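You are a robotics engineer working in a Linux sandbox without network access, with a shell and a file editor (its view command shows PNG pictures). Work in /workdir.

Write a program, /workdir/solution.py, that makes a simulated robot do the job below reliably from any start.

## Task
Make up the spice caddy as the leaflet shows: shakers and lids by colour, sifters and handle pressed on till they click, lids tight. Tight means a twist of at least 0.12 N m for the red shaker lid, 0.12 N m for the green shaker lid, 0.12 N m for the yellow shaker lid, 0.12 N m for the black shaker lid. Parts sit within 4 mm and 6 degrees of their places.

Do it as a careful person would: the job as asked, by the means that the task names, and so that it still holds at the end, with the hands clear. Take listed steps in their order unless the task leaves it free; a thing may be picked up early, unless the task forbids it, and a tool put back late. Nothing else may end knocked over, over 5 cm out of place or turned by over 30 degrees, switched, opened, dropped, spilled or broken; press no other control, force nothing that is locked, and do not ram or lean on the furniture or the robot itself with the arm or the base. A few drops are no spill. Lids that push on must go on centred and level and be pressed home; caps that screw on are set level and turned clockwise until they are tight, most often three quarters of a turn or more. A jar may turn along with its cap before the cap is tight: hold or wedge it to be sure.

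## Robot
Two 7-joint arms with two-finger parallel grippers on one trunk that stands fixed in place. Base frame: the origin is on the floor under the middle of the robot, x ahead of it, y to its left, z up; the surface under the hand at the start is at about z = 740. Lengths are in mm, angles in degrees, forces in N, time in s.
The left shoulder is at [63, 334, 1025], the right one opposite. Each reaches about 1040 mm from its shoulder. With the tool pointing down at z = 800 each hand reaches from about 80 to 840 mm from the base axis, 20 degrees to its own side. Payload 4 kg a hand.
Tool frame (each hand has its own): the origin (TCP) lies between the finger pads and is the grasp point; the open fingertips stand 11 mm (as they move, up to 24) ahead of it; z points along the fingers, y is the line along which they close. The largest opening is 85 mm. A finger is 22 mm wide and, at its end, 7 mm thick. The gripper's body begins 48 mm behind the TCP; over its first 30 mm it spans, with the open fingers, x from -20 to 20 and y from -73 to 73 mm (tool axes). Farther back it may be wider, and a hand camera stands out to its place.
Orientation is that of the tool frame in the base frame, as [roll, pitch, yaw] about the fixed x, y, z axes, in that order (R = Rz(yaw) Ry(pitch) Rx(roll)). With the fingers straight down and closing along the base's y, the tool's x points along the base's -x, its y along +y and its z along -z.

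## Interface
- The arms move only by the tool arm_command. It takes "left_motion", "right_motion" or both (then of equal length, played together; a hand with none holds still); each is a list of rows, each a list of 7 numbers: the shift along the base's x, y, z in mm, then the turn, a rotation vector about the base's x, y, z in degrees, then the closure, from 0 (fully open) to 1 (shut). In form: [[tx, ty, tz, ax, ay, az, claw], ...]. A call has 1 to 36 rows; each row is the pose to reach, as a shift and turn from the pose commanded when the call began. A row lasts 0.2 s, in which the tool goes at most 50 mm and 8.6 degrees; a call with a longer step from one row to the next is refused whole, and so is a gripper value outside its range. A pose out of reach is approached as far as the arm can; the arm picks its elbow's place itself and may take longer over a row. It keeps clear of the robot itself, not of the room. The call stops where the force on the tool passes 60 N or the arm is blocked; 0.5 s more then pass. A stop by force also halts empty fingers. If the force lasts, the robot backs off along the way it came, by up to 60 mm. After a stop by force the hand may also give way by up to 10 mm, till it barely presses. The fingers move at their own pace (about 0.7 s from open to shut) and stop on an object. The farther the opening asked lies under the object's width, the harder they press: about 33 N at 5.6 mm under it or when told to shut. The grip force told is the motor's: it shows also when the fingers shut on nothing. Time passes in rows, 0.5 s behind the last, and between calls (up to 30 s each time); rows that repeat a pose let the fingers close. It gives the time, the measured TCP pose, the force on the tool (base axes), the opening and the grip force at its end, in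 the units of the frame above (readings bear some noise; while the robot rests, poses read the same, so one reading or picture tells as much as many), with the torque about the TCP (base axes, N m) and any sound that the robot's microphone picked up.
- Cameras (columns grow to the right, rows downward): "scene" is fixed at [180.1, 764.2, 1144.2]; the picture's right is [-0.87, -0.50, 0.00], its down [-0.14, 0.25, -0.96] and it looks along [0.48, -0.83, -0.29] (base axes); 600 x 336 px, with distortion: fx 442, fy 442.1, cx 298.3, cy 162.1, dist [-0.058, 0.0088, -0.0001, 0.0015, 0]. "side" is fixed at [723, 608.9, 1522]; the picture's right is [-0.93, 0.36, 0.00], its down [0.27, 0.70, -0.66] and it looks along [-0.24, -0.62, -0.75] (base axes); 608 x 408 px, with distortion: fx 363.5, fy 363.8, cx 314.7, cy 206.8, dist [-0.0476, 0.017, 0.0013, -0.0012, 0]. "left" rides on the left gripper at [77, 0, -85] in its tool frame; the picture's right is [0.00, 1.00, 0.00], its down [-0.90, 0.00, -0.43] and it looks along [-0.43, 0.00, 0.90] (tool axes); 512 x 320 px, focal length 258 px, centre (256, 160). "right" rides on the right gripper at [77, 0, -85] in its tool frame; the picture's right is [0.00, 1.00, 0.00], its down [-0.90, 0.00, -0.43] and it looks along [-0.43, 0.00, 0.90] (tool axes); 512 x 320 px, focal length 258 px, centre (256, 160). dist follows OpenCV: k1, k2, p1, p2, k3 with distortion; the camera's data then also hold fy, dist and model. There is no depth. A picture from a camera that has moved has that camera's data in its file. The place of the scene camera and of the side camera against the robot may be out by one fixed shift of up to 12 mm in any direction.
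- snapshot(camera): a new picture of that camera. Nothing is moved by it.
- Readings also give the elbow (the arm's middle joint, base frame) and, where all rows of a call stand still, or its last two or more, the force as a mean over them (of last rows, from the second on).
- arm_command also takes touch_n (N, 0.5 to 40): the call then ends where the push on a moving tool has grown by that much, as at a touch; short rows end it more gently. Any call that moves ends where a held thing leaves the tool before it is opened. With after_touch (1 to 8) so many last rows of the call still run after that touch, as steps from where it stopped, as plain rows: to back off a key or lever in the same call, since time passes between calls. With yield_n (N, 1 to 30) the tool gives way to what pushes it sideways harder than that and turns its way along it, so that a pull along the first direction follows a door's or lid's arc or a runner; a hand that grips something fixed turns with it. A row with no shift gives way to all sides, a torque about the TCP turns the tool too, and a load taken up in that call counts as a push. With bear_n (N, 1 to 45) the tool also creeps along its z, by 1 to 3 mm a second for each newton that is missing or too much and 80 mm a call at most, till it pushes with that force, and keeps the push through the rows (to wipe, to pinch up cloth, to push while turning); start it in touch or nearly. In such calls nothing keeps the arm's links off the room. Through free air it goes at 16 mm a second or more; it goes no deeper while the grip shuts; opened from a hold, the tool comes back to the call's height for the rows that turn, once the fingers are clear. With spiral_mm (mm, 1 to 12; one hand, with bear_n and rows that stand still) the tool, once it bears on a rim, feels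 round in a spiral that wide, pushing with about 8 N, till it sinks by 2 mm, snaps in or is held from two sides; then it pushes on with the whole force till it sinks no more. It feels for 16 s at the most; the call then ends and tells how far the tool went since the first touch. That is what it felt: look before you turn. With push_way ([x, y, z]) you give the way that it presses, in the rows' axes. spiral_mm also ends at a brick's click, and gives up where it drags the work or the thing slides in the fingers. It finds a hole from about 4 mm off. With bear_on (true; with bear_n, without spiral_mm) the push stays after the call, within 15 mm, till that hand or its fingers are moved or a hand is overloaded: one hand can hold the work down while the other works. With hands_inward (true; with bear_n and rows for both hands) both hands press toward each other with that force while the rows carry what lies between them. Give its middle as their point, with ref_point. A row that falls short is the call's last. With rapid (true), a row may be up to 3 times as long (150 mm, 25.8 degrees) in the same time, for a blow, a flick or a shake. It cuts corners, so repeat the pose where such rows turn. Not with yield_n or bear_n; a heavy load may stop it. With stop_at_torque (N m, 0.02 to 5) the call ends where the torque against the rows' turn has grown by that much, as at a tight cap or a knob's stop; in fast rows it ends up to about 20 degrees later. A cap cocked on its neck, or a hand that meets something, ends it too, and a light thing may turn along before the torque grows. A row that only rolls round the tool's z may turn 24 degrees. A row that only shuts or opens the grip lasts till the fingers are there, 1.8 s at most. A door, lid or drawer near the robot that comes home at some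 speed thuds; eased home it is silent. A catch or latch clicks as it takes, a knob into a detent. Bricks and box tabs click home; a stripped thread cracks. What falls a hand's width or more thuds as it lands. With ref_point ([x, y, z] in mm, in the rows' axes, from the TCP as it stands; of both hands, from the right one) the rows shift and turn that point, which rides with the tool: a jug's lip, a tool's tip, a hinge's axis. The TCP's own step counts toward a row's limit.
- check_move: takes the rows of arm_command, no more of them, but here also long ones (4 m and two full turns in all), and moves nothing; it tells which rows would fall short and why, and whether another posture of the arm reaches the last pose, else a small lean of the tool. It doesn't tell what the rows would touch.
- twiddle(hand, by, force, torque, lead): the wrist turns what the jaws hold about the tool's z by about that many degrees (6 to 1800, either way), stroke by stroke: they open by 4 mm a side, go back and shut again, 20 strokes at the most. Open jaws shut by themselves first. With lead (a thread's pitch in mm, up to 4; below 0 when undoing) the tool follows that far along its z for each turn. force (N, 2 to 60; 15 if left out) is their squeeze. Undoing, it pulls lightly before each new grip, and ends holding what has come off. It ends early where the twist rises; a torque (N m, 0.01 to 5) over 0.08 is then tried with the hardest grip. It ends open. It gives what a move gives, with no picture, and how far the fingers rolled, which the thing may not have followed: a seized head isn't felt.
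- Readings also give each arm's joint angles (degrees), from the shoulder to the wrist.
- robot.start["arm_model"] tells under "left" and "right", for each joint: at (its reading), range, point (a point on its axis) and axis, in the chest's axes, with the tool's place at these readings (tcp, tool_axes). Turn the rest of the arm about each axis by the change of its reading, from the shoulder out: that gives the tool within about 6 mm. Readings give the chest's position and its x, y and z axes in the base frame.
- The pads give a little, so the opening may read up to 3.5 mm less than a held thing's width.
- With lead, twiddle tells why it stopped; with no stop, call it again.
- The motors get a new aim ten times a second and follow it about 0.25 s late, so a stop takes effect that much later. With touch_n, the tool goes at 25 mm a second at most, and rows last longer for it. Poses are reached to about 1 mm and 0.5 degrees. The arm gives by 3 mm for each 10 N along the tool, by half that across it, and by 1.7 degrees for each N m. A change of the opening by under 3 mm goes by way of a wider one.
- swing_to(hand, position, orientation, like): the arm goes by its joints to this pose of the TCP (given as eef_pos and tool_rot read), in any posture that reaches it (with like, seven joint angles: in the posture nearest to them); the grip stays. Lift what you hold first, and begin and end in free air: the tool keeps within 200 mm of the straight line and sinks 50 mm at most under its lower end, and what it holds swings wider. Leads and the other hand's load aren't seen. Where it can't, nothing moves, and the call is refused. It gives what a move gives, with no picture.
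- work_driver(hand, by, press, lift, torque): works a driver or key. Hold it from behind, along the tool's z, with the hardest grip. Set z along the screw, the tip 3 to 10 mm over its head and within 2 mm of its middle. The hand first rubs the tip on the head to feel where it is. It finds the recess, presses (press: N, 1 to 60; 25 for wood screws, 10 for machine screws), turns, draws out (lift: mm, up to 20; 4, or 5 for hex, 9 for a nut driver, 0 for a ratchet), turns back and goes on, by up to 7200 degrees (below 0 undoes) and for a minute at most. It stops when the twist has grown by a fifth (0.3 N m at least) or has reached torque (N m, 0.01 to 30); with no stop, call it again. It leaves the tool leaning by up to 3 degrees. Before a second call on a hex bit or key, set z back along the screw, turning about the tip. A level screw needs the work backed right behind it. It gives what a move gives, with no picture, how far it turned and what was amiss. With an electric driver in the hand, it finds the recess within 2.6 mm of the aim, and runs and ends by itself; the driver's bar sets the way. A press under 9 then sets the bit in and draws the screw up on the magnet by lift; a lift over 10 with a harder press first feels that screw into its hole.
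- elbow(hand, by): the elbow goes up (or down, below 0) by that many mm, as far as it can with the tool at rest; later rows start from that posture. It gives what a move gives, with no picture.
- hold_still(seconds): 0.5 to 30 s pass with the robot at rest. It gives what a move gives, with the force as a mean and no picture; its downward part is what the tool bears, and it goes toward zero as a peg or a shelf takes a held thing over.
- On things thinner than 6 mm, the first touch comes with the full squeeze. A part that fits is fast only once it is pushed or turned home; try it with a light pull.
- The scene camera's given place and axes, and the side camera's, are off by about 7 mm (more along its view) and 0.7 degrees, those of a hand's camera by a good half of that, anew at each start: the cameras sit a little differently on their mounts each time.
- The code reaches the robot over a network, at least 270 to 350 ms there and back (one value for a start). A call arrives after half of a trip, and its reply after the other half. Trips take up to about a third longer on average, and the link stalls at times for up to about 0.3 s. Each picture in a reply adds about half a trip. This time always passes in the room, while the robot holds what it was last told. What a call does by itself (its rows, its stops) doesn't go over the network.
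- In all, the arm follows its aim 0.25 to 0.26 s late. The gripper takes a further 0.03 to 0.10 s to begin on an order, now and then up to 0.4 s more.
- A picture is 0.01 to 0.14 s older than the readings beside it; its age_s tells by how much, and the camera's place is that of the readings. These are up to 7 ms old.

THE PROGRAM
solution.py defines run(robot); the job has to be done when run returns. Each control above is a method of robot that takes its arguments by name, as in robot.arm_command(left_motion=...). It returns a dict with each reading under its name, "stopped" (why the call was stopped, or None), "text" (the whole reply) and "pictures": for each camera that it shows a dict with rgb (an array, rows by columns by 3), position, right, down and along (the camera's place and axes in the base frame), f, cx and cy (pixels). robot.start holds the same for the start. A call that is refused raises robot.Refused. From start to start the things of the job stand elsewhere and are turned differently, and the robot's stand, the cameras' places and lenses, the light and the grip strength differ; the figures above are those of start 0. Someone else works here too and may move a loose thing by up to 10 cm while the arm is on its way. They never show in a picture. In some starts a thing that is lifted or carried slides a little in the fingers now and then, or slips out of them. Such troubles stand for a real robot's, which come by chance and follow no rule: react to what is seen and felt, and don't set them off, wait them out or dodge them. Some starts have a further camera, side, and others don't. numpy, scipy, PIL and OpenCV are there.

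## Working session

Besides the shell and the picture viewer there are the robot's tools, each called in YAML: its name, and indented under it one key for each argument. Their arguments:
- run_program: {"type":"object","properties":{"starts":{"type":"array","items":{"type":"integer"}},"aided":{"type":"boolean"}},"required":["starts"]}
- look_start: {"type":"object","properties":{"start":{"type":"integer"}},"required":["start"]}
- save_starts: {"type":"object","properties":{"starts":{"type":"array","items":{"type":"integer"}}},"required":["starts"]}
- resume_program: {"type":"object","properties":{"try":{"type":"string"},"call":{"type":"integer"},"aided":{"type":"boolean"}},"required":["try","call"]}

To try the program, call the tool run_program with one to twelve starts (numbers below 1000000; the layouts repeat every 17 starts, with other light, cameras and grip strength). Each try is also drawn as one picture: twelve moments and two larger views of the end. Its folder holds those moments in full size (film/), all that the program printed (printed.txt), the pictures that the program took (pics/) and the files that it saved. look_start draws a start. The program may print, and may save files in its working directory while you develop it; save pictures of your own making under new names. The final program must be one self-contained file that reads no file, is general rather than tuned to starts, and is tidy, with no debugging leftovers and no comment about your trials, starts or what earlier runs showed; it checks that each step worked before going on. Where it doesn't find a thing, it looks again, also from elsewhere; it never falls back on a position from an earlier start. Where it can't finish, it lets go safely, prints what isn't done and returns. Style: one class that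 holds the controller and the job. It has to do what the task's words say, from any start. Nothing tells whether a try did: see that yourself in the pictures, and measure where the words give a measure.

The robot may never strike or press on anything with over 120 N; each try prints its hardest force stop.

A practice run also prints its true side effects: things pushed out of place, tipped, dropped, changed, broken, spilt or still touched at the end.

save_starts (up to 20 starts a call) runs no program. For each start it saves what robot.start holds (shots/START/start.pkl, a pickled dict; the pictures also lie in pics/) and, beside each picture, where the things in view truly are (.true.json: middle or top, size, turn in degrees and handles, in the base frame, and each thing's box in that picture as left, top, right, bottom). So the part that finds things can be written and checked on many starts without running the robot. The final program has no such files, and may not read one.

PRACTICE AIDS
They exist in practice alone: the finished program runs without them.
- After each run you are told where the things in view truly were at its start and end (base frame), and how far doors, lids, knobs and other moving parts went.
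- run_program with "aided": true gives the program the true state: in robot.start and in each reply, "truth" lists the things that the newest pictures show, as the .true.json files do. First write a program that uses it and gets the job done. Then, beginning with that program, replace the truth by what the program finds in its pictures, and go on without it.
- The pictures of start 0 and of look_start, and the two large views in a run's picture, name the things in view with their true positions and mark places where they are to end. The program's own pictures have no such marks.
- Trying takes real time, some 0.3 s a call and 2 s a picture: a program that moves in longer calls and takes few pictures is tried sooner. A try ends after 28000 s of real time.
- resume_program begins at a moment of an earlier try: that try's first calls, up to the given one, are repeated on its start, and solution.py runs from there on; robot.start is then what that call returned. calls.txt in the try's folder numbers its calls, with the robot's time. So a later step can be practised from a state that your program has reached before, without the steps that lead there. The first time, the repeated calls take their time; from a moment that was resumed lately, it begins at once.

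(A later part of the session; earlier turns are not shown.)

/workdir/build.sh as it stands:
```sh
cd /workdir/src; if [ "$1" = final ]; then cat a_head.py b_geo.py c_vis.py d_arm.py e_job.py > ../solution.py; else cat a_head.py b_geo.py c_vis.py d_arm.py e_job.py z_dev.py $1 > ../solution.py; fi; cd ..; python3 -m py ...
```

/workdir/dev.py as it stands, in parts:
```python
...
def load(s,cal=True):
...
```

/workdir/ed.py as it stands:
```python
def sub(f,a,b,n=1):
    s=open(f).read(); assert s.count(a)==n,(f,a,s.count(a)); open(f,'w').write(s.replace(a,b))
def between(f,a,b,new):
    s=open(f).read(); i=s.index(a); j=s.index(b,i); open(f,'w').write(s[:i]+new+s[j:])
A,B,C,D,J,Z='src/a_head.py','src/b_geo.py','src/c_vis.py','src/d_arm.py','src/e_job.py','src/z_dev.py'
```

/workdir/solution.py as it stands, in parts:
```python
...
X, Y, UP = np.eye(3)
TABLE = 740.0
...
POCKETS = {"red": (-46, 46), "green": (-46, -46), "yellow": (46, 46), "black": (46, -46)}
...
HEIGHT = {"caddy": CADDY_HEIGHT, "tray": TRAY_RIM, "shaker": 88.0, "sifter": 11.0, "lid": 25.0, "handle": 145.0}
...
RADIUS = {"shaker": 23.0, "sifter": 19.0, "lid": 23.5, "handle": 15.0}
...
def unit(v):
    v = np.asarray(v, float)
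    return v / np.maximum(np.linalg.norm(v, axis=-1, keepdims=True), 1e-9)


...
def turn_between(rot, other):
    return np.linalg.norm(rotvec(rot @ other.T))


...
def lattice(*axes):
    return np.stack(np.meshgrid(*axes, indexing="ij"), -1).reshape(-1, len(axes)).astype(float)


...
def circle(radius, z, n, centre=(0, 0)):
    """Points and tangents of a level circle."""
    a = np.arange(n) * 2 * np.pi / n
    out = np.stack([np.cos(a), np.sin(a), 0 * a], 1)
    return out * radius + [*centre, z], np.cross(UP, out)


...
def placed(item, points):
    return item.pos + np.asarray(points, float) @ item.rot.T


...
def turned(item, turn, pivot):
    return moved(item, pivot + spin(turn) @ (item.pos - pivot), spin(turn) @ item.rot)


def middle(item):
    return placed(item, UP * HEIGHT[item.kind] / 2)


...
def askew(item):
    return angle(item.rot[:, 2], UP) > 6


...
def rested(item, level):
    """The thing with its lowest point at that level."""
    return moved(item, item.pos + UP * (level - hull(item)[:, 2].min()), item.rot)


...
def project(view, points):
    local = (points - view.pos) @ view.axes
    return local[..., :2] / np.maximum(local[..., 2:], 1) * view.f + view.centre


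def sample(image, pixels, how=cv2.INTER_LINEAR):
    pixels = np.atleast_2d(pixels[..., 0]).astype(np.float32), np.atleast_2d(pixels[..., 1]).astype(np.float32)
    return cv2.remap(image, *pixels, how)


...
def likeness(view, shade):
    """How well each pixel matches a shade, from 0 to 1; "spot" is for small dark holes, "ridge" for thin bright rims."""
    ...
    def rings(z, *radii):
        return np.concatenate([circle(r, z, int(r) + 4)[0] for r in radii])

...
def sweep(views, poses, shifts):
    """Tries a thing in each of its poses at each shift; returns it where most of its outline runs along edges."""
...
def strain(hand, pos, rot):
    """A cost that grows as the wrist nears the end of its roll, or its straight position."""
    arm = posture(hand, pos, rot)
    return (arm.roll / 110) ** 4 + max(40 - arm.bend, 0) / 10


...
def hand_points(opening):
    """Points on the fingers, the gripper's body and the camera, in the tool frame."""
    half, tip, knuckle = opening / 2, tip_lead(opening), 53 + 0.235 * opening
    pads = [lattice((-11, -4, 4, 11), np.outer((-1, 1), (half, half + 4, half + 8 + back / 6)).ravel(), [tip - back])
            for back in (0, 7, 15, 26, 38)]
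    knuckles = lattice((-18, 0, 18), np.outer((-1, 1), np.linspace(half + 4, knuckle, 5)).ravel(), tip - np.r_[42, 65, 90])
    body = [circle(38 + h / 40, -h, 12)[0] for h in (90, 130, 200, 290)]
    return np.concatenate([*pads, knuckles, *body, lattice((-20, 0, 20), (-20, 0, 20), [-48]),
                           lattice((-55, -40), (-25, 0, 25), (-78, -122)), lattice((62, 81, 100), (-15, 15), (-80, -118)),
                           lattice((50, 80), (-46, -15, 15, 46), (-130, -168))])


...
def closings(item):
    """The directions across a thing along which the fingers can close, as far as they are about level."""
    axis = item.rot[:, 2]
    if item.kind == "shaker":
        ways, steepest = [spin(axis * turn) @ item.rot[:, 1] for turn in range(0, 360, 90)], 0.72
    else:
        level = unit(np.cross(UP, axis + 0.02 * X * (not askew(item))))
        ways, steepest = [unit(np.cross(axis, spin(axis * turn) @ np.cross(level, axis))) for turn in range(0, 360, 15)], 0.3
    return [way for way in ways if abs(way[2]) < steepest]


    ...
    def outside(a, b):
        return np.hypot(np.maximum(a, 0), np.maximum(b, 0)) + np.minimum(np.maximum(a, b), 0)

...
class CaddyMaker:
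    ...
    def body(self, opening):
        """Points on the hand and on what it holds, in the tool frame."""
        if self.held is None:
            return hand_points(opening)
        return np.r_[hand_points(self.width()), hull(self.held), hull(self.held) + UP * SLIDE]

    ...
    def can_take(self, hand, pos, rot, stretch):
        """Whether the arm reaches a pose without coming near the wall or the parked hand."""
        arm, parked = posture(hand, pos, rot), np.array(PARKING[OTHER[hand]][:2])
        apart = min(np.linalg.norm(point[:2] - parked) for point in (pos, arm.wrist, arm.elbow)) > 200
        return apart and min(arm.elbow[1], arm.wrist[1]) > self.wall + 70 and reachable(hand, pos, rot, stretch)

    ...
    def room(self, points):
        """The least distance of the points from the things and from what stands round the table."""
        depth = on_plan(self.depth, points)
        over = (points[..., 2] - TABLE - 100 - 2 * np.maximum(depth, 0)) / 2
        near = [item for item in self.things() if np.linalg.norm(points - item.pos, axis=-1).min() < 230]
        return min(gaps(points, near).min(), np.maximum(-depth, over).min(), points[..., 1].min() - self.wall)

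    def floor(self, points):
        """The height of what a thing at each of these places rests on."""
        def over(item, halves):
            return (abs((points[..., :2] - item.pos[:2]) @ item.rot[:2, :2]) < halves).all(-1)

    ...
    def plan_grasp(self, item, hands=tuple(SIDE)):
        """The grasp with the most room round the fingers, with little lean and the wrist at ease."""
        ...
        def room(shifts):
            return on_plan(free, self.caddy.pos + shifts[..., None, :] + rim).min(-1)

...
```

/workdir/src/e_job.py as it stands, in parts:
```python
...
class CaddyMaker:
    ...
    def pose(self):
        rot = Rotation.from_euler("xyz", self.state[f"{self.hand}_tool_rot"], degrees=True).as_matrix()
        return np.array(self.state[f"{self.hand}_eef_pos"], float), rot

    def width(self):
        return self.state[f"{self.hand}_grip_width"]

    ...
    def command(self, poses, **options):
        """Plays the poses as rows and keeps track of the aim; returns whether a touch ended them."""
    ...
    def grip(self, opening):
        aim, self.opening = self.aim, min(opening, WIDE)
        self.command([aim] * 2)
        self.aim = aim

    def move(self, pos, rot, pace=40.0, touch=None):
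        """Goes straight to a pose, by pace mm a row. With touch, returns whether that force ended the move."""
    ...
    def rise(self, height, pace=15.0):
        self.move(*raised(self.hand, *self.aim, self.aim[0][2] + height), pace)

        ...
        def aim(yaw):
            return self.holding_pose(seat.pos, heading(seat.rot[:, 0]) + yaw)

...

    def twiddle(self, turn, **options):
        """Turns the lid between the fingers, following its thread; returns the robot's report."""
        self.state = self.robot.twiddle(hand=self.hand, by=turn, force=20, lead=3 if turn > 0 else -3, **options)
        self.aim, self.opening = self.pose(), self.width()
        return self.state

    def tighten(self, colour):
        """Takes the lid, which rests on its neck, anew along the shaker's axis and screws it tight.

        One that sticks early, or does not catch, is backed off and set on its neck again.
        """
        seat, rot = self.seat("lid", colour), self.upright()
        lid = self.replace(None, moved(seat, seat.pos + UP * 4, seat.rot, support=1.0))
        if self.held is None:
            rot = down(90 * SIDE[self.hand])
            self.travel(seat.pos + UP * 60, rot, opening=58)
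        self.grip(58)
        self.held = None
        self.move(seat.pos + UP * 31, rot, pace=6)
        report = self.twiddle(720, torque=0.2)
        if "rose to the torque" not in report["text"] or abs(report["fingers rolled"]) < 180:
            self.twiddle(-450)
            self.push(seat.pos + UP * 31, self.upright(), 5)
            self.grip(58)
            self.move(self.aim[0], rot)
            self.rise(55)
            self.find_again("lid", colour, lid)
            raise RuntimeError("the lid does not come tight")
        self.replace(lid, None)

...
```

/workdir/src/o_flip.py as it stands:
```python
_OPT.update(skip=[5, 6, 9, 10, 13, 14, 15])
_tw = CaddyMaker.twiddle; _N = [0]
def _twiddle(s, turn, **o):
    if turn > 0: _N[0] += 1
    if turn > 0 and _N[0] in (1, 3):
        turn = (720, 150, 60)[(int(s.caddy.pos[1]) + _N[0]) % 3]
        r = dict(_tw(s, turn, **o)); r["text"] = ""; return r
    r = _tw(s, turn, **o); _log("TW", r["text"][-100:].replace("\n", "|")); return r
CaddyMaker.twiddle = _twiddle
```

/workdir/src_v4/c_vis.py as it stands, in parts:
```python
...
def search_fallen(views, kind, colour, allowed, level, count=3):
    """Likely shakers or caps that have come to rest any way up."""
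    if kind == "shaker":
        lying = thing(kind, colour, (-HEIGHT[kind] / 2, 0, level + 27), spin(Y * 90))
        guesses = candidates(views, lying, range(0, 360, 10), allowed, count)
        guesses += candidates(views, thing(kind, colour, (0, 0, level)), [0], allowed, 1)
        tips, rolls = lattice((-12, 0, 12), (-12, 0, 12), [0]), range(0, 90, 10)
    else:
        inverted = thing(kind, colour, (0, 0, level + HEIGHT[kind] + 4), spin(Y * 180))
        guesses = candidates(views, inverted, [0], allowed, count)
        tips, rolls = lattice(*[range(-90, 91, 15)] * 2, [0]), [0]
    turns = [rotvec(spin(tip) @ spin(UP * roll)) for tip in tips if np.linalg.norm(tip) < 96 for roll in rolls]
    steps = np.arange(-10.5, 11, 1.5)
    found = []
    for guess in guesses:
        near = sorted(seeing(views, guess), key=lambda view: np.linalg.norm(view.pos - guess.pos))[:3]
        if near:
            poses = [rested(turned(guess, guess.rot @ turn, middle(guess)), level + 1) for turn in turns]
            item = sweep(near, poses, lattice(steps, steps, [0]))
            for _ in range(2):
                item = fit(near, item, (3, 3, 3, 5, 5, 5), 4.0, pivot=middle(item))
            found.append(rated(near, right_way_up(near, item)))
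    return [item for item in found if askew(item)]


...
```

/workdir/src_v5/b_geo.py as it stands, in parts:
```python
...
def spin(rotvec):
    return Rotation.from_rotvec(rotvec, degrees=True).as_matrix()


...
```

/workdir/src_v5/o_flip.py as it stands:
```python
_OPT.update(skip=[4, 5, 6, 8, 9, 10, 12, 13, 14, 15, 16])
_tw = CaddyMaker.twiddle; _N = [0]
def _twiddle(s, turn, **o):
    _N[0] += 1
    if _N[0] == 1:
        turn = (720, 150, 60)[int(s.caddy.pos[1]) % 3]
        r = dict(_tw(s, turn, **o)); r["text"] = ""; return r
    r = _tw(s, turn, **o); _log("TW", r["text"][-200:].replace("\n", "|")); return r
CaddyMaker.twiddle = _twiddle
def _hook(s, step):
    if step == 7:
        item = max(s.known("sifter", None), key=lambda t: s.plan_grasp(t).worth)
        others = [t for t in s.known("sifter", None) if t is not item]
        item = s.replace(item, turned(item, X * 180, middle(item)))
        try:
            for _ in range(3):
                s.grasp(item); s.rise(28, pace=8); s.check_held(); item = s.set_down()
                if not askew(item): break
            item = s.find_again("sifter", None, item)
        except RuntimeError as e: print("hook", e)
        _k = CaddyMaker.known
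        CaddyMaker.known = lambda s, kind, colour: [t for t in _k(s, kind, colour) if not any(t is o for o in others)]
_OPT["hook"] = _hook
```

```bash
cd /workdir && for r in 018_start83 018_start68; do echo == $r; awk '/-- step 11/{f=1} f' runs/$r/log.txt | grep -v "in_hand\|settle" | cut -c1-200 | sed -n 12,62p; done
```

```text
== 018_start83
  400 167 arm_c r [498.4, 64.8, 897.8] [-180.0, 0.0, -25.0] F [-0.0, 0.0, -0.0] w 46.9 
400 168 play [0.9, 0.2, -0.0]
  404 169 arm_c r [499.1, 64.0, 871.5] [-180.0, 2.0, -25.0] F [0.0, -1.0, -1.0] w 46.9 {'touch_n': 6}
  410 170 arm_c r [499.3, 63.4, 851.9] [-180.0, 2.0, -25.0] F [0.0, 0.0, 0.0] w 46.9 {'touch_n': 5} stopped in row 24 (right hand): the force on the tool changed by as much as was asked; the commanded
410 170 push 5.5
  411 171 arm_c r [499.3, 63.4, 851.8] [-180.0, 2.0, -25.0] F [1.0, 0.0, -0.0] w 58.0 
  413 172 arm_c r [497.3, 64.2, 849.7] [-180.0, -0.0, -25.0] F [1.0, 0.0, -1.0] w 58.0 
  420 173 twidd r [496.8, 63.5, 849.2] [180.0, 0.0, -85.0] F [1.0, -1.0, -1.0] w 70.4 {'by': 60, 'force': 20, 'lead': 3, 'torque': 0.2} fingers rolled: 60.0
  433 174 twidd r [496.6, 62.3, 856.1] [180.0, 0.0, -135.0] F [0.0, 0.0, 0.0] w 46.7 {'by': -450, 'force': 20, 'lead': -3} fingers rolled: -310.0 stopped: it has come off its thread and is still held
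433 174 TW , 0.0, 1.0]]|fingers rolled: -310.0|strokes: 2|stopped: it has come off its thread and is still held
  436 175 arm_c r [497.7, 63.9, 844.9] [180.0, 0.0, -135.0] F [1.0, -0.0, 0.0] w 46.7 {'touch_n': 5}
436 175 push -4.6
  438 176 arm_c r [497.7, 63.8, 844.7] [180.0, 0.0, -135.0] F [1.0, -0.0, 1.0] w 57.8 
  441 177 arm_c r [498.8, 62.4, 843.3] [-180.0, -0.0, -100.0] F [0.0, 0.0, -0.0] w 57.8  right hand out of reach, approached as far as the arm can: row 6 (row 6: joint 7 at its end (1 is at the should
  442 178 arm_c r [500.4, 60.2, 857.2] [180.0, -0.0, -101.0] F [-0.0, -1.0, 0.0] w 57.8  right hand out of reach, approached as far as the arm can: row 3 (row 3: joint 7 at its end (1 is at the should
442 178 !! the right hand fell short of its aim
  444 179 arm_c r [500.2, 58.3, 877.3] [180.0, 0.0, -102.0] F [0.0, 0.0, -0.0] w 57.8  right hand out of reach, approached as far as the arm can: row 3 (row 3: joint 7 at its end (1 is at the shoulder
444 179 == install lid red
  445 180 arm_c r [500.1, 58.4, 876.9] [180.0, -0.0, -102.0] F [-1.0, 0.0, -0.0] w 57.8  right hand out of reach, approached as far as the arm can: row 2 (row 2: joint 7 at its end (1 is at the should
  446 181 arm_c r [500.2, 58.4, 877.3] [-180.0, -0.0, -102.0] F [0.0, -1.0, -0.0] w 57.8 
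  447 182 arm_c r [500.1, 58.4, 877.2] [-180.0, -0.0, -102.0] F [-0.0, 1.0, 0.0] w 57.8  right hand out of reach, approached as far as the arm can: row 2 (row 2: joint 7 at its end (1 is at the should
447 182 !! the right hand fell short of its aim
  449 183 arm_c r [497.3, 57.6, 904.0] [-180.0, 0.0, -102.0] F [0.0, 0.0, 0.0] w 57.8  right hand out of reach, approached as far as the arm can: row 4 (row 4: joint 6, 7 at its end (1 is at the shoul
449 183 == install lid red
  450 184 arm_c r [497.3, 56.6, 903.9] [-180.0, 0.0, -102.0] F [0.0, 0.0, 0.0] w 57.8  right hand out of reach, approached as far as the arm can: row 2 (row 2: joint 7 at its end (1 is at the shoulder
  451 185 arm_c r [497.1, 56.8, 903.6] [-180.0, 0.0, -102.0] F [-0.0, -0.0, 0.0] w 57.8 {'touch_n': 6} right hand out of reach, approached as far as the arm can: row 1 (row 1: joint 7 at its end (1 is
451 185 !! the right hand fell short of its aim
  453 186 arm_c r [496.1, 56.3, 930.7] [-180.0, 0.0, -102.0] F [1.0, -1.0, -0.0] w 57.8  right hand out of reach, approached as far as the arm can: row 4 (row 4: joint 6, 7 at its end (1 is at the sho
453 186 == install lid red
  455 187 arm_c r [494.5, 56.5, 930.4] [-180.0, 0.0, -102.0] F [0.0, 1.0, -0.0] w 57.8  right hand out of reach, approached as far as the arm can: row 2 (row 2: joint 6, 7 at its end (1 is at the shou
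  456 188 arm_c r [492.4, 56.1, 929.6] [-180.0, 0.0, -101.0] F [0.0, -0.0, 0.0] w 57.8  right hand out of reach, approached as far as the arm can: row 2 (row 2: joint 6, 7 at its end (1 is at the shou
456 188 !! the right hand fell short of its aim
  457 189 arm_c r [490.8, 55.8, 951.6] [-180.0, 0.0, -101.0] F [-0.0, -0.0, 0.0] w 57.8  right hand out of reach, approached as far as the arm can: row 3 (row 3: joint 6, 7 at its end (1 is at the sho
  463 190 swing r [430.3, -320.2, 1050.1] [180.0, 0.0, 90.0] F [0.0, 0.0, 0.0] w 57.8 {'position': [430, -320, 1050], 'orientation': [180, 0, 90], 'like': [0, 20, 0, 100, 0, 60, 90]}
463 190 == install lid red
  467 191 arm_c r [498.5, 64.3, 1049.1] [180.0, 0.0, 90.0] F [0.0, -0.0, 0.0] w 57.8 
  469 192 arm_c r [497.8, 65.4, 904.1] [180.0, 0.0, 90.0] F [0.0, 0.0, 0.0] w 57.8 
  472 193 arm_c r [496.8, 64.5, 877.7] [180.0, 0.0, 90.0] F [1.0, -0.0, 0.0] w 57.8 {'touch_n': 6}
  473 194 arm_c r [496.9, 64.5, 878.0] [180.0, 0.0, 90.0] F [0.0, -0.0, -0.0] w 57.8 
  476 195 arm_c r [497.8, 63.9, 849.4] [180.0, 0.0, 90.0] F [0.0, 1.0, 0.0] w 57.8 
  508 196 twidd r [497.2, 63.4, 846.6] [-180.0, 0.0, -35.0] F [-0.0, 0.0, -0.0] w 69.2 {'by': 720, 'force': 20, 'lead': 3, 'torque': 0.2} fingers rolled: 346.0 stopped: the twist at the wrist rose to 
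508 196 TW  1.0]]|fingers rolled: 346.0|strokes: 4|stopped: the twist at the wrist rose to the torque asked for
  510 197 arm_c r [497.6, 62.7, 902.2] [-180.0, 0.0, -35.0] F [-0.0, 0.0, -0.0] w 69.2 
510 197 -- step 12 install lid green after call 196
510 197 == install lid green
  514 198 arm_c r [661.0, -226.1, 901.8] [180.0, -0.0, 0.0] F [0.0, 0.0, -0.0] w 65.2 
  516 199 arm_c r [660.9, -225.3, 825.1] [180.0, -0.0, 0.0] F [1.0, 1.0, -1.0] w 65.2 
  518 200 arm_c r [661.7, -226.1, 800.5] [-180.0, 0.0, 0.0] F [0.0, 0.0, 0.0] w 65.0 {'touch_n': 6}
  521 202 arm_c r [663.0, -224.9, 791.3] [-180.0, 0.0, 0.0] F [0.0, 0.0, 0.0] w 65.0 
  523 203 arm_c r [663.2, -224.7, 773.0] [-180.0, 0.0, 0.0] F [0.0, -1.0, 1.0] w 65.0 {'touch_n': 4}
  526 205 arm_c r [663.3, -224.6, 773.2] [-180.0, 0.0, 0.0] F [0.0, 0.0, -0.0] w 46.9 
== 018_start68
  412 162 arm_c r [389.5, 33.5, 895.2] [-180.0, 0.0, -25.0] F [0.0, 0.0, 1.0] w 46.5 
412 163 play [-0.2, -0.7, -0.0]
  416 164 arm_c r [389.8, 35.0, 871.9] [-180.0, 0.0, -25.0] F [1.0, -0.0, -0.0] w 46.5 {'touch_n': 6}
  422 165 arm_c r [389.4, 34.9, 850.2] [-180.0, 0.0, -25.0] F [0.0, 1.0, 0.0] w 46.5 {'touch_n': 5} stopped in row 25 (right hand): the force on the tool changed by as much as was asked; the commanded
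422 165 push 4.2
  423 166 arm_c r [389.5, 35.0, 850.2] [-180.0, 0.0, -25.0] F [0.0, 1.0, 0.0] w 58.3 
  425 167 arm_c r [389.5, 35.0, 850.3] [-180.0, 0.0, -25.0] F [-0.0, 0.0, 0.0] w 58.3 
  443 168 twidd r [389.9, 34.8, 849.2] [180.0, 0.0, -55.0] F [0.0, -1.0, 1.0] w 69.4 {'by': 150, 'force': 20, 'lead': 3, 'torque': 0.2} fingers rolled: 150.0
  456 169 twidd r [388.8, 36.0, 856.7] [180.0, -0.0, -105.0] F [1.0, 1.0, -0.0] w 46.5 {'by': -450, 'force': 20, 'lead': -3} fingers rolled: -310.0 stopped: it has come off its thread and is still hel
456 169 TW , 0.0, 1.0]]|fingers rolled: -310.0|strokes: 2|stopped: it has come off its thread and is still held
  459 170 arm_c r [390.1, 34.4, 844.9] [180.0, -0.0, -105.0] F [0.0, -0.0, -0.0] w 46.5 {'touch_n': 5}
459 170 push -4.6
  461 171 arm_c r [389.9, 34.8, 844.6] [-180.0, 0.0, -105.0] F [1.0, -0.0, 0.0] w 58.3 
  463 172 arm_c r [388.5, 32.9, 844.4] [180.0, 0.0, -78.0] F [1.0, -0.0, -0.0] w 58.3  right hand out of reach, approached as far as the arm can: row 6 (row 6: joint 6, 7 at its end (1 is at the shoul
  467 173 arm_c r [387.4, 34.3, 900.5] [-180.0, 0.0, -78.0] F [0.0, -0.0, 0.0] w 58.3 
467 173 == find_again lid red
  468 174 arm_c r [386.0, 33.9, 923.9] [-180.0, 0.0, -78.0] F [-0.0, 0.0, -0.0] w 58.3  right hand out of reach, approached as far as the arm can: row 3 (row 3: joint 6, 7 at its end (1 is at the shou
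468 174 !! the right hand fell short of its aim
  470 175 arm_c r [382.5, 32.7, 949.4] [-180.0, 0.0, -78.0] F [1.0, -1.0, -0.0] w 58.3  right hand out of reach, approached as far as the arm can: row 4 (row 4: joint 6, 7 at its end (1 is at the shou
470 175 == install lid red
  472 176 arm_c r [380.8, 33.2, 949.3] [-179.0, 0.0, -78.0] F [-0.0, 1.0, 0.0] w 58.3  right hand out of reach, approached as far as the arm can: row 2 (row 2: joint 6, 7 at its end (1 is at the shoul
  473 177 arm_c r [378.2, 32.4, 948.0] [-179.0, 0.0, -77.0] F [1.0, 0.0, -0.0] w 58.3  right hand out of reach, approached as far as the arm can: row 2 (row 2: joint 6, 7 at its end (1 is at the shoul
473 177 !! the right hand fell short of its aim
  475 178 arm_c r [376.0, 31.4, 968.1] [-179.0, 0.0, -77.0] F [0.0, 0.0, 0.0] w 58.3  right hand out of reach, approached as far as the arm can: row 3 (row 3: joint 6, 7 at its end (1 is at the should
  481 179 swing r [429.9, -320.4, 1050.4] [-180.0, 0.0, 90.0] F [-1.0, -0.0, -1.0] w 58.3 {'position': [430, -320, 1050], 'orientation': [180, 0, 90], 'like': [0, 20, 0, 100, 0, 60, 90]}
481 179 == install lid red
  484 180 arm_c r [390.0, 36.1, 1049.3] [-180.0, 0.0, 90.0] F [-0.0, 0.0, 1.0] w 58.3 
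  487 181 arm_c r [388.5, 35.7, 902.5] [-180.0, 0.0, 90.0] F [-1.0, -0.0, 1.0] w 58.3 
  489 182 arm_c r [388.0, 35.8, 877.6] [-180.0, 0.0, 90.0] F [-1.0, -1.0, 0.0] w 58.3 {'touch_n': 6}
  490 183 arm_c r [388.0, 35.9, 877.7] [-180.0, 0.0, 90.0] F [0.0, -0.0, 1.0] w 58.3 
  493 184 arm_c r [388.5, 35.7, 850.1] [-180.0, 0.0, 90.0] F [0.0, -0.0, 0.0] w 58.3 
  524 185 twidd r [389.4, 35.8, 848.0] [-180.0, 0.0, -40.0] F [-1.0, 0.0, -1.0] w 70.3 {'by': 720, 'force': 20, 'lead': 3, 'torque': 0.2} fingers rolled: 340.0 stopped: the twist at the wrist rose to 
524 185 TW  1.0]]|fingers rolled: 340.0|strokes: 4|stopped: the twist at the wrist rose to the torque asked for
  527 186 arm_c r [388.9, 35.8, 902.5] [-180.0, 0.0, -40.0] F [-0.0, 0.0, 0.0] w 70.3 
527 186 -- step 12 install lid green after call 185
527 186 == install lid green
  531 187 arm_c r [686.1, -234.7, 904.3] [-180.0, 0.0, 60.0] F [0.0, 0.0, 0.0] w 65.5 
  534 188 arm_c r [686.5, -234.2, 825.8] [-180.0, 0.0, 60.0] F [-0.0, 0.0, 0.0] w 65.5 
  536 189 arm_c r [685.7, -231.0, 799.5] [-180.0, 0.0, 60.0] F [1.0, -0.0, -0.0] w 65.5 {'touch_n': 6}
  539 191 arm_c r [684.5, -231.0, 800.8] [-180.0, 0.0, 75.0] F [0.0, -1.0, -0.0] w 65.5 
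  541 192 arm_c r [684.6, -232.0, 790.5] [-180.0, 0.0, 75.0] F [0.0, 1.0, -1.0] w 65.5 
  543 193 arm_c r [684.5, -231.8, 773.0] [-180.0, 0.0, 75.0] F [0.0, -1.0, -0.0] w 65.5 {'touch_n': 4}
  546 195 arm_c r [684.5, -231.7, 773.0] [-180.0, -0.0, 75.0] F [-0.0, -0.0, -1.0] w 46.6 
546 195 plan lid [685.2, -232.0, 772.7] yaw -105 lean 0 open 65.0 room 8.6 worth 14.9 True
  548 196 arm_c r [684.4, -231.6, 800.2] [-180.0, -0.0, 75.0] F [-0.0, -1.0, -0.0] w 46.6 
  551 198 arm_c r [686.1, -231.9, 896.1] [-180.0, -0.0, 75.0] F [0.0, -0.0, -0.0] w 46.6 
  555 199 arm_c r [397.8, -56.3, 896.5] [180.0, -0.0, 50.0] F [1.0, 0.0, 0.0] w 46.6 
555 200 play [-0.2, 0.3, 0.0]
  558 201 arm_c r [397.7, -55.4, 872.4] [180.0, -0.0, 50.0] F [-1.0, 0.0, -1.0] w 46.6 {'touch_n': 6}
  565 202 arm_c r [397.1, -56.9, 851.6] [180.0, -0.0, 50.0] F [0.0, -0.0, 1.0] w 46.6 {'touch_n': 5} stopped in row 26 (right hand): the force on the tool changed by as much as was asked; the commande
565 202 push 4.2
```

```bash
cd /workdir && python3 - <<'EOF'
import pickle,glob,numpy as np
out=[]
for f in sorted(glob.glob('runs/01[248]_start*/replies.pkl')):
    try: R=pickle.load(open(f,'rb'))
    except Exception as e: print(f,e); continue
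    for n,k,o in R:
        if n=='twiddle' and not isinstance(o,str):
            j=o[k['hand']+'_joint angles']; out.append((f[5:16],k['hand'][0],k['by'],round(j[2]),round(j[6])))
print([o[1:] for o in out if o[2]!=720])
a=np.array([o[3:] for o in out if o[2]==720]); print(len(a), a.min(0), a.max(0), sorted(a[:,1].tolist()))
print(R[0][2]['arm_model']['right']['range'])
EOF
```

```text
[('r', 150, 21, -89), ('r', -450, -60, 168), ('r', -450, -49, 118), ('r', 150, 10, -93), ('r', -450, -55, 163), ('r', 60, -21, -78), ('r', -450, -75, 161), ('r', 60, 27, -112), ('r', -450, -47, 157), ('r', 150, 34, -129), ('r', -450, -47, 129)]
75 [ -61 -126] [30 32] [-126, -123, -116, -114, -114, -113, -113, -108, -107, -106, -104, -101, -99, -97, -84, -83, -80, -76, -71, -68, -68, -65, -65, -63, -57, -56, -56, -55, -52, -51, -50, -50, -49, -48, -47, -44, -44, -43, -43, -41, -41, -41, -41, -40, -38, -38, -36, -35, -34, -32, -32, -31, -30, -28, -27, -26, -26, -26, -25, -24, -23, -22, -22, -21, -20, -20, -19, -18, -17, -16, -16, -16, -14, -10, 32]
[[-175.0, 175.0], [-126.0, 126.0], [-175.0, 175.0], [2.0, 145.0], [-175.0, 175.0], [-117.0, 117.0], [-175.0, 175.0]]
```

```bash
cd /workdir && python3 - <<'EOF'
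from ed import *
between(J, '    def twiddle(self', '    def tighten(', '''    def twiddle(self, turn, **options):
        """Turns the lid, following its thread, and leaves the wrist clear of the end of its roll; returns the report."""
        report = self.robot.twiddle(hand=self.hand, by=turn, force=20, lead=3 if turn > 0 else -3, **options)
        self.state = report
        self.aim, self.opening = self.pose(), self.width()
        wound = report[f"{self.hand}_joint angles"][6]
        if abs(wound) > 110:
            pos, rot = self.aim
            back = np.sign(wound) * rot[:, 2]
            self.command([(pos, spin(back * min(step, 80)) @ rot) for step in range(8, 97, 8)])
        return report

''')
sub(J, '''            self.grip(58)
            self.move(self.aim[0], rot)
            self.rise(55)
''', '''            self.grip(58)
            self.rise(55)
''')
EOF
sh build.sh o_flip.py
```

```text
1728 solution.py
```

run_program:
  starts: [68,83,88]
  aided: true

```text
start 68: the program ran to its end; ended at 760 s after 252 calls; force stops 0; side effects: none; picture: runs/019_start68/film.png
truly, at the start (base frame, mm): spice caddy middle [655.0, -46.0, 757.0], turned -85.0 degrees; paprika shaker middle [687.0, 126.0, 788.0], turned -116.0 degrees; oregano shaker middle [604.0, 231.0, 788.0], turned -91.0 degrees; garlic shaker middle [507.0, 224.0, 784.0], turned 86.0 degrees; pepper shaker middle [713.0, 365.0, 784.0], turned -168.0 degrees; white sifter middle [467.0, -159.0, 745.0], turned 53.0 degrees; red shaker lid middle [685.0, -352.0, 756.0], turned 90.0 degrees; white sifter middle [504.0, -276.0, 745.0], turned 70.0 degrees; green shaker lid middle [685.0, -232.0, 756.0], turned 90.0 degrees; white sifter middle [600.0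, -350.0, 749.0], turned 90.0 degrees; yellow shaker lid middle [685.0, -412.0, 756.0], turned 90.0 degrees; white sifter middle [600.0, -410.0, 749.0], turned 90.0 degrees; black shaker lid middle [685.0, -292.0, 756.0], turned 90.0 degrees; caddy handle middle [645.0, -465.0, 819.0], turned 90.0 degrees; lid tray middle [645.0, -350.0, 754.0], turned -90.0 degrees; shaker tray middle [654.0, 186.0, 746.0], turned -87.0 degrees
truly, at the end (base frame, mm): spice caddy middle [458.0, -27.0, 757.0], turned -89.0 degrees; paprika shaker middle [411.0, 17.0, 792.0], turned 180.0 degrees; oregano shaker middle [413.0, -74.0, 792.0], turned -90.0 degrees; garlic shaker middle [507.0, 224.0, 784.0], turned 86.0 degrees; pepper shaker middle [713.0, 365.0, 784.0], turned -168.0 degrees; white sifter middle [467.0, -159.0, 745.0], turned 53.0 degrees; red shaker lid middle [411.0, 17.0, 831.0], turned -94.0 degrees; white sifter middle [413.0, -75.0, 834.0], turned 118.0 degrees; green shaker lid middle [413.0, -75.0, 831.0], turned 175.0 degrees; white sifter middle [411.0, 17.0, 834.0], turned 105.0 degrees; yellow shaker lid middle [685.0, -412.0, 756.0], turned 90.0 degrees; white sifter middle [600.0, -410.0, 749.0], turned 90.0 degrees; black shaker lid middle [685.0, -292.0, 756.0], turned 90.0 degrees; caddy handle middle [645.0, -465.0, 819.0], turned 90.0 degrees; lid tray middle [645.0, -350.0, 754.0], turned -90.0 degrees
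setback in install shaker red (the left hand stopped in row 7 (left hand): the held thing left the tool; the commanded pose is now the measured one)
setback in install lid red (the lid does not come tight)
setback in install lid green (the lid does not come tight)
fitted 6 t 759.7 calls 253 real 726

start 83: the program ran to its end; ended at 660 s after 236 calls; force stops 0; side effects: none; picture: runs/019_start83/film.png
truly, at the start (base frame, mm): spice caddy middle [604.0, 10.0, 757.0], turned -99.0 degrees; paprika shaker middle [640.0, 207.0, 788.0], turned 56.0 degrees; oregano shaker middle [473.0, 248.0, 784.0], turned -35.0 degrees; garlic shaker middle [555.0, 209.0, 788.0], turned -89.0 degrees; pepper shaker middle [655.0, 322.0, 788.0], turned -63.0 degrees; white sifter middle [550.0, -180.0, 749.0], turned 90.0 degrees; red shaker lid middle [635.0, -302.0, 756.0], turned 90.0 degrees; white sifter middle [550.0, -240.0, 749.0], turned 90.0 degrees; green shaker lid middle [663.0, -225.0, 756.0], turned -96.0 degrees; white sifter middle [550.0, -300.0, 749.0], turned 90.0 degrees; yellow shaker lid middle [658.0, -389.0, 756.0], turned -120.0 degrees; white sifter middle [561.0, -355.0, 749.0], turned -99.0 degrees; black shaker lid middle [756.0, -243.0, 752.0], turned -46.0 degrees; caddy handle middle [595.0, -415.0, 819.0], turned 90.0 degrees; lid tray middle [595.0, -300.0, 754.0], turned -90.0 degrees; shaker tray middle [604.0, 256.0, 746.0], turned -91.0 degrees
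truly, at the end (base frame, mm): spice caddy middle [533.0, 9.0, 757.0], turned -104.0 degrees; paprika shaker middle [499.0, 65.0, 792.0], turned 75.0 degrees; oregano shaker middle [478.0, -25.0, 792.0], turned -14.0 degrees; garlic shaker middle [555.0, 209.0, 788.0], turned -89.0 degrees; pepper shaker middle [655.0, 322.0, 788.0], turned -63.0 degrees; white sifter middle [550.0, -180.0, 749.0], turned 90.0 degrees; red shaker lid middle [499.0, 65.0, 831.0], turned -132.0 degrees; white sifter middle [499.0, 65.0, 834.0], turned 16.0 degrees; green shaker lid middle [478.0, -25.0, 831.0], turned 130.0 degrees; white sifter middle [478.0, -25.0, 834.0], turned 166.0 degrees; yellow shaker lid middle [658.0, -389.0, 756.0], turned -120.0 degrees; white sifter middle [561.0, -355.0, 749.0], turned -99.0 degrees; black shaker lid middle [756.0, -243.0, 752.0], turned -46.0 degrees; caddy handle middle [595.0, -415.0, 819.0], turned 90.0 degrees; lid tray middle [595.0, -300.0, 754.0], turned -90.0 degrees; shaker tray middle [604.0, 256.0, 746.0], turned -91.0 degrees
setback in install lid red (the lid does not come tight)
setback in install lid green (the lid does not come tight)
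fitted 6 t 659.4 calls 237 real 624

start 88: the program ran to its end; ended at 714 s after 242 calls; force stops 0; side effects: none; picture: runs/019_start88/film.png
truly, at the start (base frame, mm): spice caddy middle [705.0, 5.0, 757.0], turned -74.0 degrees; paprika shaker middle [761.0, 204.0, 788.0], turned -84.0 degrees; oregano shaker middle [660.0, 294.0, 788.0], turned -91.0 degrees; garlic shaker middle [663.0, 215.0, 788.0], turned -105.0 degrees; pepper shaker middle [767.0, 277.0, 788.0], turned -145.0 degrees; white sifter middle [530.0, -165.0, 745.0], turned -108.0 degrees; red shaker lid middle [735.0, -302.0, 756.0], turned 90.0 degrees; white sifter middle [672.0, -209.0, 749.0], turned -91.0 degrees; green shaker lid middle [735.0, -182.0, 756.0], turned 90.0 degrees; white sifter middle [650.0, -300.0, 749.0], turned 90.0 degrees; yellow shaker lid middle [735.0, -362.0, 756.0], turned 90.0 degrees; white sifter middle [569.0, -354.0, 745.0], turned -5.0 degrees; black shaker lid middle [735.0, -242.0, 756.0], turned 90.0 degrees; caddy handle middle [708.0, -443.0, 757.0], turned 93.0 degrees; lid tray middle [695.0, -300.0, 754.0], turned -90.0 degrees; shaker tray middle [711.0, 249.0, 746.0], turned -87.0 degrees
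truly, at the end (base frame, mm): spice caddy middle [533.0, -22.0, 757.0], turned -82.0 degrees; paprika shaker middle [481.0, 18.0, 792.0], turned -173.0 degrees; oregano shaker middle [494.0, -73.0, 792.0], turned 8.0 degrees; garlic shaker middle [663.0, 215.0, 788.0], turned -105.0 degrees; pepper shaker middle [768.0, 280.0, 788.0], turned -145.0 degrees; white sifter middle [530.0, -165.0, 745.0], turned -108.0 degrees; red shaker lid middle [481.0, 18.0, 831.0], turned -87.0 degrees; white sifter middle [672.0, -209.0, 749.0], turned -91.0 degrees; green shaker lid middle [494.0, -73.0, 831.0], turned 167.0 degrees; white sifter middle [494.0, -73.0, 834.0], turned 143.0 degrees; yellow shaker lid middle [735.0, -362.0, 756.0], turned 90.0 degrees; white sifter middle [481.0, 18.0, 834.0], turned -27.0 degrees; black shaker lid middle [735.0, -242.0, 756.0], turned 90.0 degrees; caddy handle middle [708.0, -443.0, 757.0], turned 93.0 degrees; lid tray middle [695.0, -300.0, 754.0], turned -90.0 degrees
setback in install lid red (the lid does not come tight)
setback in install lid green (the lid does not come tight)
fitted 6 t 714.1 calls 243 real 703
```

```bash
cd /workdir && sh build.sh final && awk 'length>120{print FILENAME":"FNR": "length": "$0}' src/[a-e]_*.py; python3 - <<'EOF'
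import ast,re,collections
s=open('/workdir/solution.py').read(); t=ast.parse(s)
words=collections.Counter(re.findall(r'[A-Za-z_]\w*',s))
names=[]
for n in ast.walk(t):
    if isinstance(n,(ast.FunctionDef,ast.ClassDef)): names.append(n.name)
for n in t.body:
    if isinstance(n,ast.Assign):
        for x in ast.walk(n.targets[0]):
            if isinstance(x,ast.Name): names.append(x.id)
    if isinstance(n,(ast.Import,ast.ImportFrom)): names+= [a.asname or a.name for a in n.names]
print('once:',[n for n in names if words[n]<2])
for f in ast.walk(t):
    if isinstance(f,ast.FunctionDef):
        st={x.id for x in ast.walk(f) if isinstance(x,ast.Name) and isinstance(x.ctx,ast.Store)}|{a.arg for a in f.args.args}
        ld={x.id for x in ast.walk(f) if isinstance(x,ast.Name) and isinstance(x.ctx,ast.Load)}
        if st-ld-{'_','self'}: print(f.name, st-ld)
import builtins
top=set(names)|set(dir(builtins))
for f in ast.walk(t):
    if isinstance(f,ast.FunctionDef) and f.col_offset<=4:
        st={x.id for x in ast.walk(f) if isinstance(x,ast.Name) and isinstance(x.ctx,ast.Store)}|{a.arg for x in ast.walk(f) if isinstance(x,(ast.FunctionDef,ast.Lambda)) for a in x.args.args+[x.args.vararg,x.args.kwarg] if a}
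        ld={x.id for x in ast.walk(f) if isinstance(x,ast.Name) and isinstance(x.ctx,ast.Load)}
        if ld-st-top: print('undefined?',f.name, ld-st-top)
EOF
```

```text
1636 solution.py
src/a_head.py:34: 122: SCAN = {"left": ((40, 0), (200, 0), (360, 0), (500, 0)), "right": ((-40, 0), (-190, 0), (-340, 0), (-350, 22))}  # y, lean
src/c_vis.py:131: 121:     """How well each pixel matches a shade, from 0 to 1; "spot" is for small dark holes, "ridge" for thin bright rims."""
src/c_vis.py:193: 123:     return [("wood", rings(z, *radii), weight) for z in (45, 85, 125) for radii, weight in (((2, 5), 0.33), ((26,), -0.2))]
src/c_vis.py:387: 121:         item = sweep(near, [rested(turned(guess, guess.rot @ turn, middle(guess)), level + 1) for turn in turns], shifts)
src/c_vis.py:403: 122:         rim, inside = (project(view, placed(item, circle(RADIUS[item.kind] - r, HEIGHT[item.kind] * (facing > 0), 36)[0]))
src/c_vis.py:418: 122:         return sum((sample(likeness(v, "wood"), project(v, top)) * sample(v.clear, project(v, top))).sum() for v in views)
src/d_arm.py:96: 123:     knuckles = lattice((-18, 0, 18), np.outer((-1, 1), np.linspace(half + 4, knuckle, 5)).ravel(), tip - np.r_[42, 65, 90])
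src/d_arm.py:99: 122:                            lattice((-55, -40), (-25, 0, 25), (-78, -122)), lattice((62, 81, 100), (-15, 15), (-80, -118)),
src/d_arm.py:115: 125:         ways, steepest = [unit(np.cross(axis, spin(axis * turn) @ np.cross(level, axis))) for turn in range(0, 360, 15)], 0.3
src/d_arm.py:157: 125:         rims = [part for s in (-1, 1) for part in (((s * (x - 3), 0, z), (3, y, z), 0), ((0, s * (y - 3), z), (x, 3, z), 0))]
src/d_arm.py:173: 124:             least = np.minimum(least, outside(outside(over[..., 0] + radius, over[..., 1] + radius) - radius, over[..., 2]))
src/e_job.py:278: 122:         for kind, colour in [(kind, colour) for kind in ("shaker", "lid") for colour in POCKETS] + [("sifter", None)] * 4:
src/e_job.py:467: 122:         worths = np.minimum(room, 60 + HEIGHT[self.held.kind] / 2) / 4 - np.linalg.norm(places - self.aim[0], axis=1) / 60
src/e_job.py:475: 122:                 if self.floor(place) == TABLE and all(self.can_take(self.hand, pos + UP * z, rot, 700) for z in (0, 100)):
src/e_job.py:477: 121:                     ease += 2 * min(self.room(pos + self.body(0) @ rot.T), 10) + self.plan_grasp(item, [self.hand]).worth
src/e_job.py:715: 121:         """Turns the lid, following its thread, and leaves the wrist clear of the end of its roll; returns the report."""
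once: ['__init__']
candidates {'score', '_'}
sweep {'score'}
undefined? posed {'axes', 'pivot', 'item'}
undefined? traced {'mount'}
undefined? wood {'views'}
undefined? attempt {'setback'}
```

```bash
cd /workdir && python3 - <<'EOF'
from ed import *
sub(A, '''SCAN = {"left": ((40, 0), (200, 0), (360, 0), (500, 0)), "right": ((-40, 0), (-190, 0), (-340, 0), (-350, 22))}  # y, lean''',
'''# The poses from which each hand looks over its half of the table, as (y, lean).
SCAN = {"left": ((40, 0), (200, 0), (360, 0), (500, 0)), "right": ((-40, 0), (-190, 0), (-340, 0), (-350, 22))}''')
sub(C, '''"""How well each pixel matches a shade, from 0 to 1; "spot" is for small dark holes, "ridge" for thin bright rims."""''',
'''"""How well each pixel matches a shade, from 0 to 1; "spot" is for small dark holes, "ridge" for bright rims."""''')
sub(C, '''    return [("wood", rings(z, *radii), weight) for z in (45, 85, 125) for radii, weight in (((2, 5), 0.33), ((26,), -0.2))]''',
'''    return [part for z in (45, 85, 125) for part in (("wood", rings(z, 2, 5), 0.33), ("wood", rings(z, 26), -0.2))]''')
sub(C, '''        item = sweep(near, [rested(turned(guess, guess.rot @ turn, middle(guess)), level + 1) for turn in turns], shifts)
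''', '''        poses = [rested(turned(guess, guess.rot @ turn, middle(guess)), level + 1) for turn in turns]
        item = sweep(near, poses, shifts)
''')
sub(C, '''        rim, inside = (project(view, placed(item, circle(RADIUS[item.kind] - r, HEIGHT[item.kind] * (facing > 0), 36)[0]))
                       for r in (1.3, 5))
''', '''        end = HEIGHT[item.kind] * (facing > 0)
        rim, inside = (project(view, placed(item, circle(RADIUS[item.kind] - r, end, 36)[0])) for r in (1.3, 5))
''')
sub(C, '''        return sum((sample(likeness(v, "wood"), project(v, top)) * sample(v.clear, project(v, top))).sum() for v in views)
''', '''        return sum(sample(likeness(view, "wood") * view.clear, project(view, top)).sum() for view in views)
''')
sub(D, '''    knuckles = lattice((-18, 0, 18), np.outer((-1, 1), np.linspace(half + 4, knuckle, 5)).ravel(), tip - np.r_[42, 65, 90])
''', '''    links = np.linspace(half + 4, knuckle, 5)
    knuckles = lattice((-18, 0, 18), np.r_[-links, links], tip - np.r_[42, 65, 90])
''')
sub(D, '''    return np.concatenate([*pads, knuckles, *body, lattice((-20, 0, 20), (-20, 0, 20), [-48]),
                           lattice((-55, -40), (-25, 0, 25), (-78, -122)), lattice((62, 81, 100), (-15, 15), (-80, -118)),
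                           lattice((50, 80), (-46, -15, 15, 46), (-130, -168))])
''', '''    body += [lattice((-20, 0, 20), (-20, 0, 20), [-48]), lattice((-55, -40), (-25, 0, 25), (-78, -122))]
    camera = [lattice((62, 81, 100), (-15, 15), (-80, -118)), lattice((50, 80), (-46, -15, 15, 46), (-130, -168))]
    return np.concatenate([*pads, knuckles, *body, *camera])
''')
sub(D, '''        level = unit(np.cross(UP, axis + 0.02 * X * (not askew(item))))
        ways, steepest = [unit(np.cross(axis, spin(axis * turn) @ np.cross(level, axis))) for turn in range(0, 360, 15)], 0.3
''', '''        across = np.cross(unit(np.cross(UP, axis + 0.02 * X * (not askew(item)))), axis)
        ways, steepest = [unit(np.cross(axis, spin(axis * turn) @ across)) for turn in range(0, 360, 15)], 0.3
''')
sub(D, '''        rims = [part for s in (-1, 1) for part in (((s * (x - 3), 0, z), (3, y, z), 0), ((0, s * (y - 3), z), (x, 3, z), 0))]
''', '''        rims = [((side * (x - 3), 0, z), (3, y, z), 0) for side in (-1, 1)]
        rims += [((0, side * (y - 3), z), (x, 3, z), 0) for side in (-1, 1)]
''')
sub(D, '''            least = np.minimum(least, outside(outside(over[..., 0] + radius, over[..., 1] + radius) - radius, over[..., 2]))
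''', '''            sideways = outside(over[..., 0] + radius, over[..., 1] + radius) - radius
            least = np.minimum(least, outside(sideways, over[..., 2]))
''')
sub(J, '''        for kind, colour in [(kind, colour) for kind in ("shaker", "lid") for colour in POCKETS] + [("sifter", None)] * 4:
''', '''        for kind, colour in [*itertools.product(("shaker", "lid"), POCKETS), *[("sifter", None)] * 4]:
''')
sub(J, '''        worths = np.minimum(room, 60 + HEIGHT[self.held.kind] / 2) / 4 - np.linalg.norm(places - self.aim[0], axis=1) / 60
        worths -= np.maximum(self.wall + 300 - places[:, 1], 0) / 10
''', '''        worths = np.minimum(room, 60 + HEIGHT[self.held.kind] / 2) / 4
        worths -= np.linalg.norm(places - self.aim[0], axis=1) / 60 + np.maximum(self.wall + 300 - places[:, 1], 0) / 10
''')
sub(J, '''                if self.floor(place) == TABLE and all(self.can_take(self.hand, pos + UP * z, rot, 700) for z in (0, 100)):
                    ease = worth - strain(self.hand, pos, rot) - turn_between(rot, self.aim[1]) / 60
                    ease += 2 * min(self.room(pos + self.body(0) @ rot.T), 10) + self.plan_grasp(item, [self.hand]).worth
''', '''                reached = all(self.can_take(self.hand, pos + UP * z, rot, 700) for z in (0, 100))
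                if reached and self.floor(place) == TABLE:
                    ease = worth - strain(self.hand, pos, rot) - turn_between(rot, self.aim[1]) / 60
                    ease += 2 * min(self.room(pos + self.body(0) @ rot.T), 10)
                    ease += self.plan_grasp(item, [self.hand]).worth
''')
sub(J, '''"""Turns the lid, following its thread, and leaves the wrist clear of the end of its roll; returns the report."""''',
'''"""Turns the lid along its thread, and leaves the wrist clear of the end of its roll; returns the report."""''')
EOF
sh build.sh final && awk 'length>120{print FILENAME":"FNR": "length": "$0}' src/[a-e]_*.py; grep -n -i "start [0-9]\|trial\|earlier\|truth\|debug\|open(" solution.py; cat x5.py
```

```text
1643 solution.py
from t5 import *
import time
def maker(run,step):
    S,depth=pickle.load(open(f'runs/{run}/states.pkl','rb')); m=CaddyMaker.__new__(CaddyMaker); vars(m).update(pickle.loads(S[step][3])); m.depth=depth; m.failed=[]; return m
if __name__=='__main__':
  IM=[]
  for run in sys.argv[2:]:
    V,R=load_run(run); m=maker(run,7); L=open(f'runs/{run}/log.txt').read().split('\n')
    for l in L:
        if 'DROPPED' in l: kind='lid' if 'lid' in l else 'sifter'
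        if ' plan lid' in l or ' plan sifter' in l: pass
        if 'in_hand' in l: col=l.split()[4]; col=None if col=='None' else col
        if 'TRUTH' in l:
            n=int(l.split()[1]); T=ast.literal_eval(l[l.index('['):]); vs=[V[k] for k in V if n-4<=k<=n][-2:]
            T=[t for t in T if kind=='sifter' or t[0].startswith(col)]
            m.loose=[t for t in m.loose if t.kind=='handle']; T0=T; T=T+[(u['name'],u['centre'],u['tilt']) for u in vs[0].truth if u['name']==T0[0][0]]
            t0=time.time(); f=m.spot_fallen(vs,kind,col,None); t1=time.time()-t0
            if f is None: print(run,n,kind,col,'NONE',T); continue
            u=min(T,key=lambda t:np.linalg.norm(middle(f)-t[1]))
            p=m.plan_grasp(f)
            print(run[-2:],n,kind,col,np.round(middle(f)-u[1]).astype(int).tolist(),int(u[1][2]),round(angle(f.rot[:,2],UP)),u[2],f'r{f.rating:.2f} {t1:.0f}s plan {p.worth:.0f} {getattr(p,"room",0):.0f}',end='')
            # with all true ones claimed: any false find?
            m.loose+=[thing(kind,col,np.array(t[1])-UP*HEIGHT[kind]/2) for t in T]; g=m.spot_fallen(vs,kind,col,None)
            IM+=[draw(v,g,sc=2,half=60) for v in vs] if g is not None else []
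            print('' if g is None else f'  FALSE {middle(g).round()} r{g.rating:.2f} tilt {angle(g.rot[:,2],UP):.0f}')
  if IM: sheet(IM,6,sys.argv[1])
```

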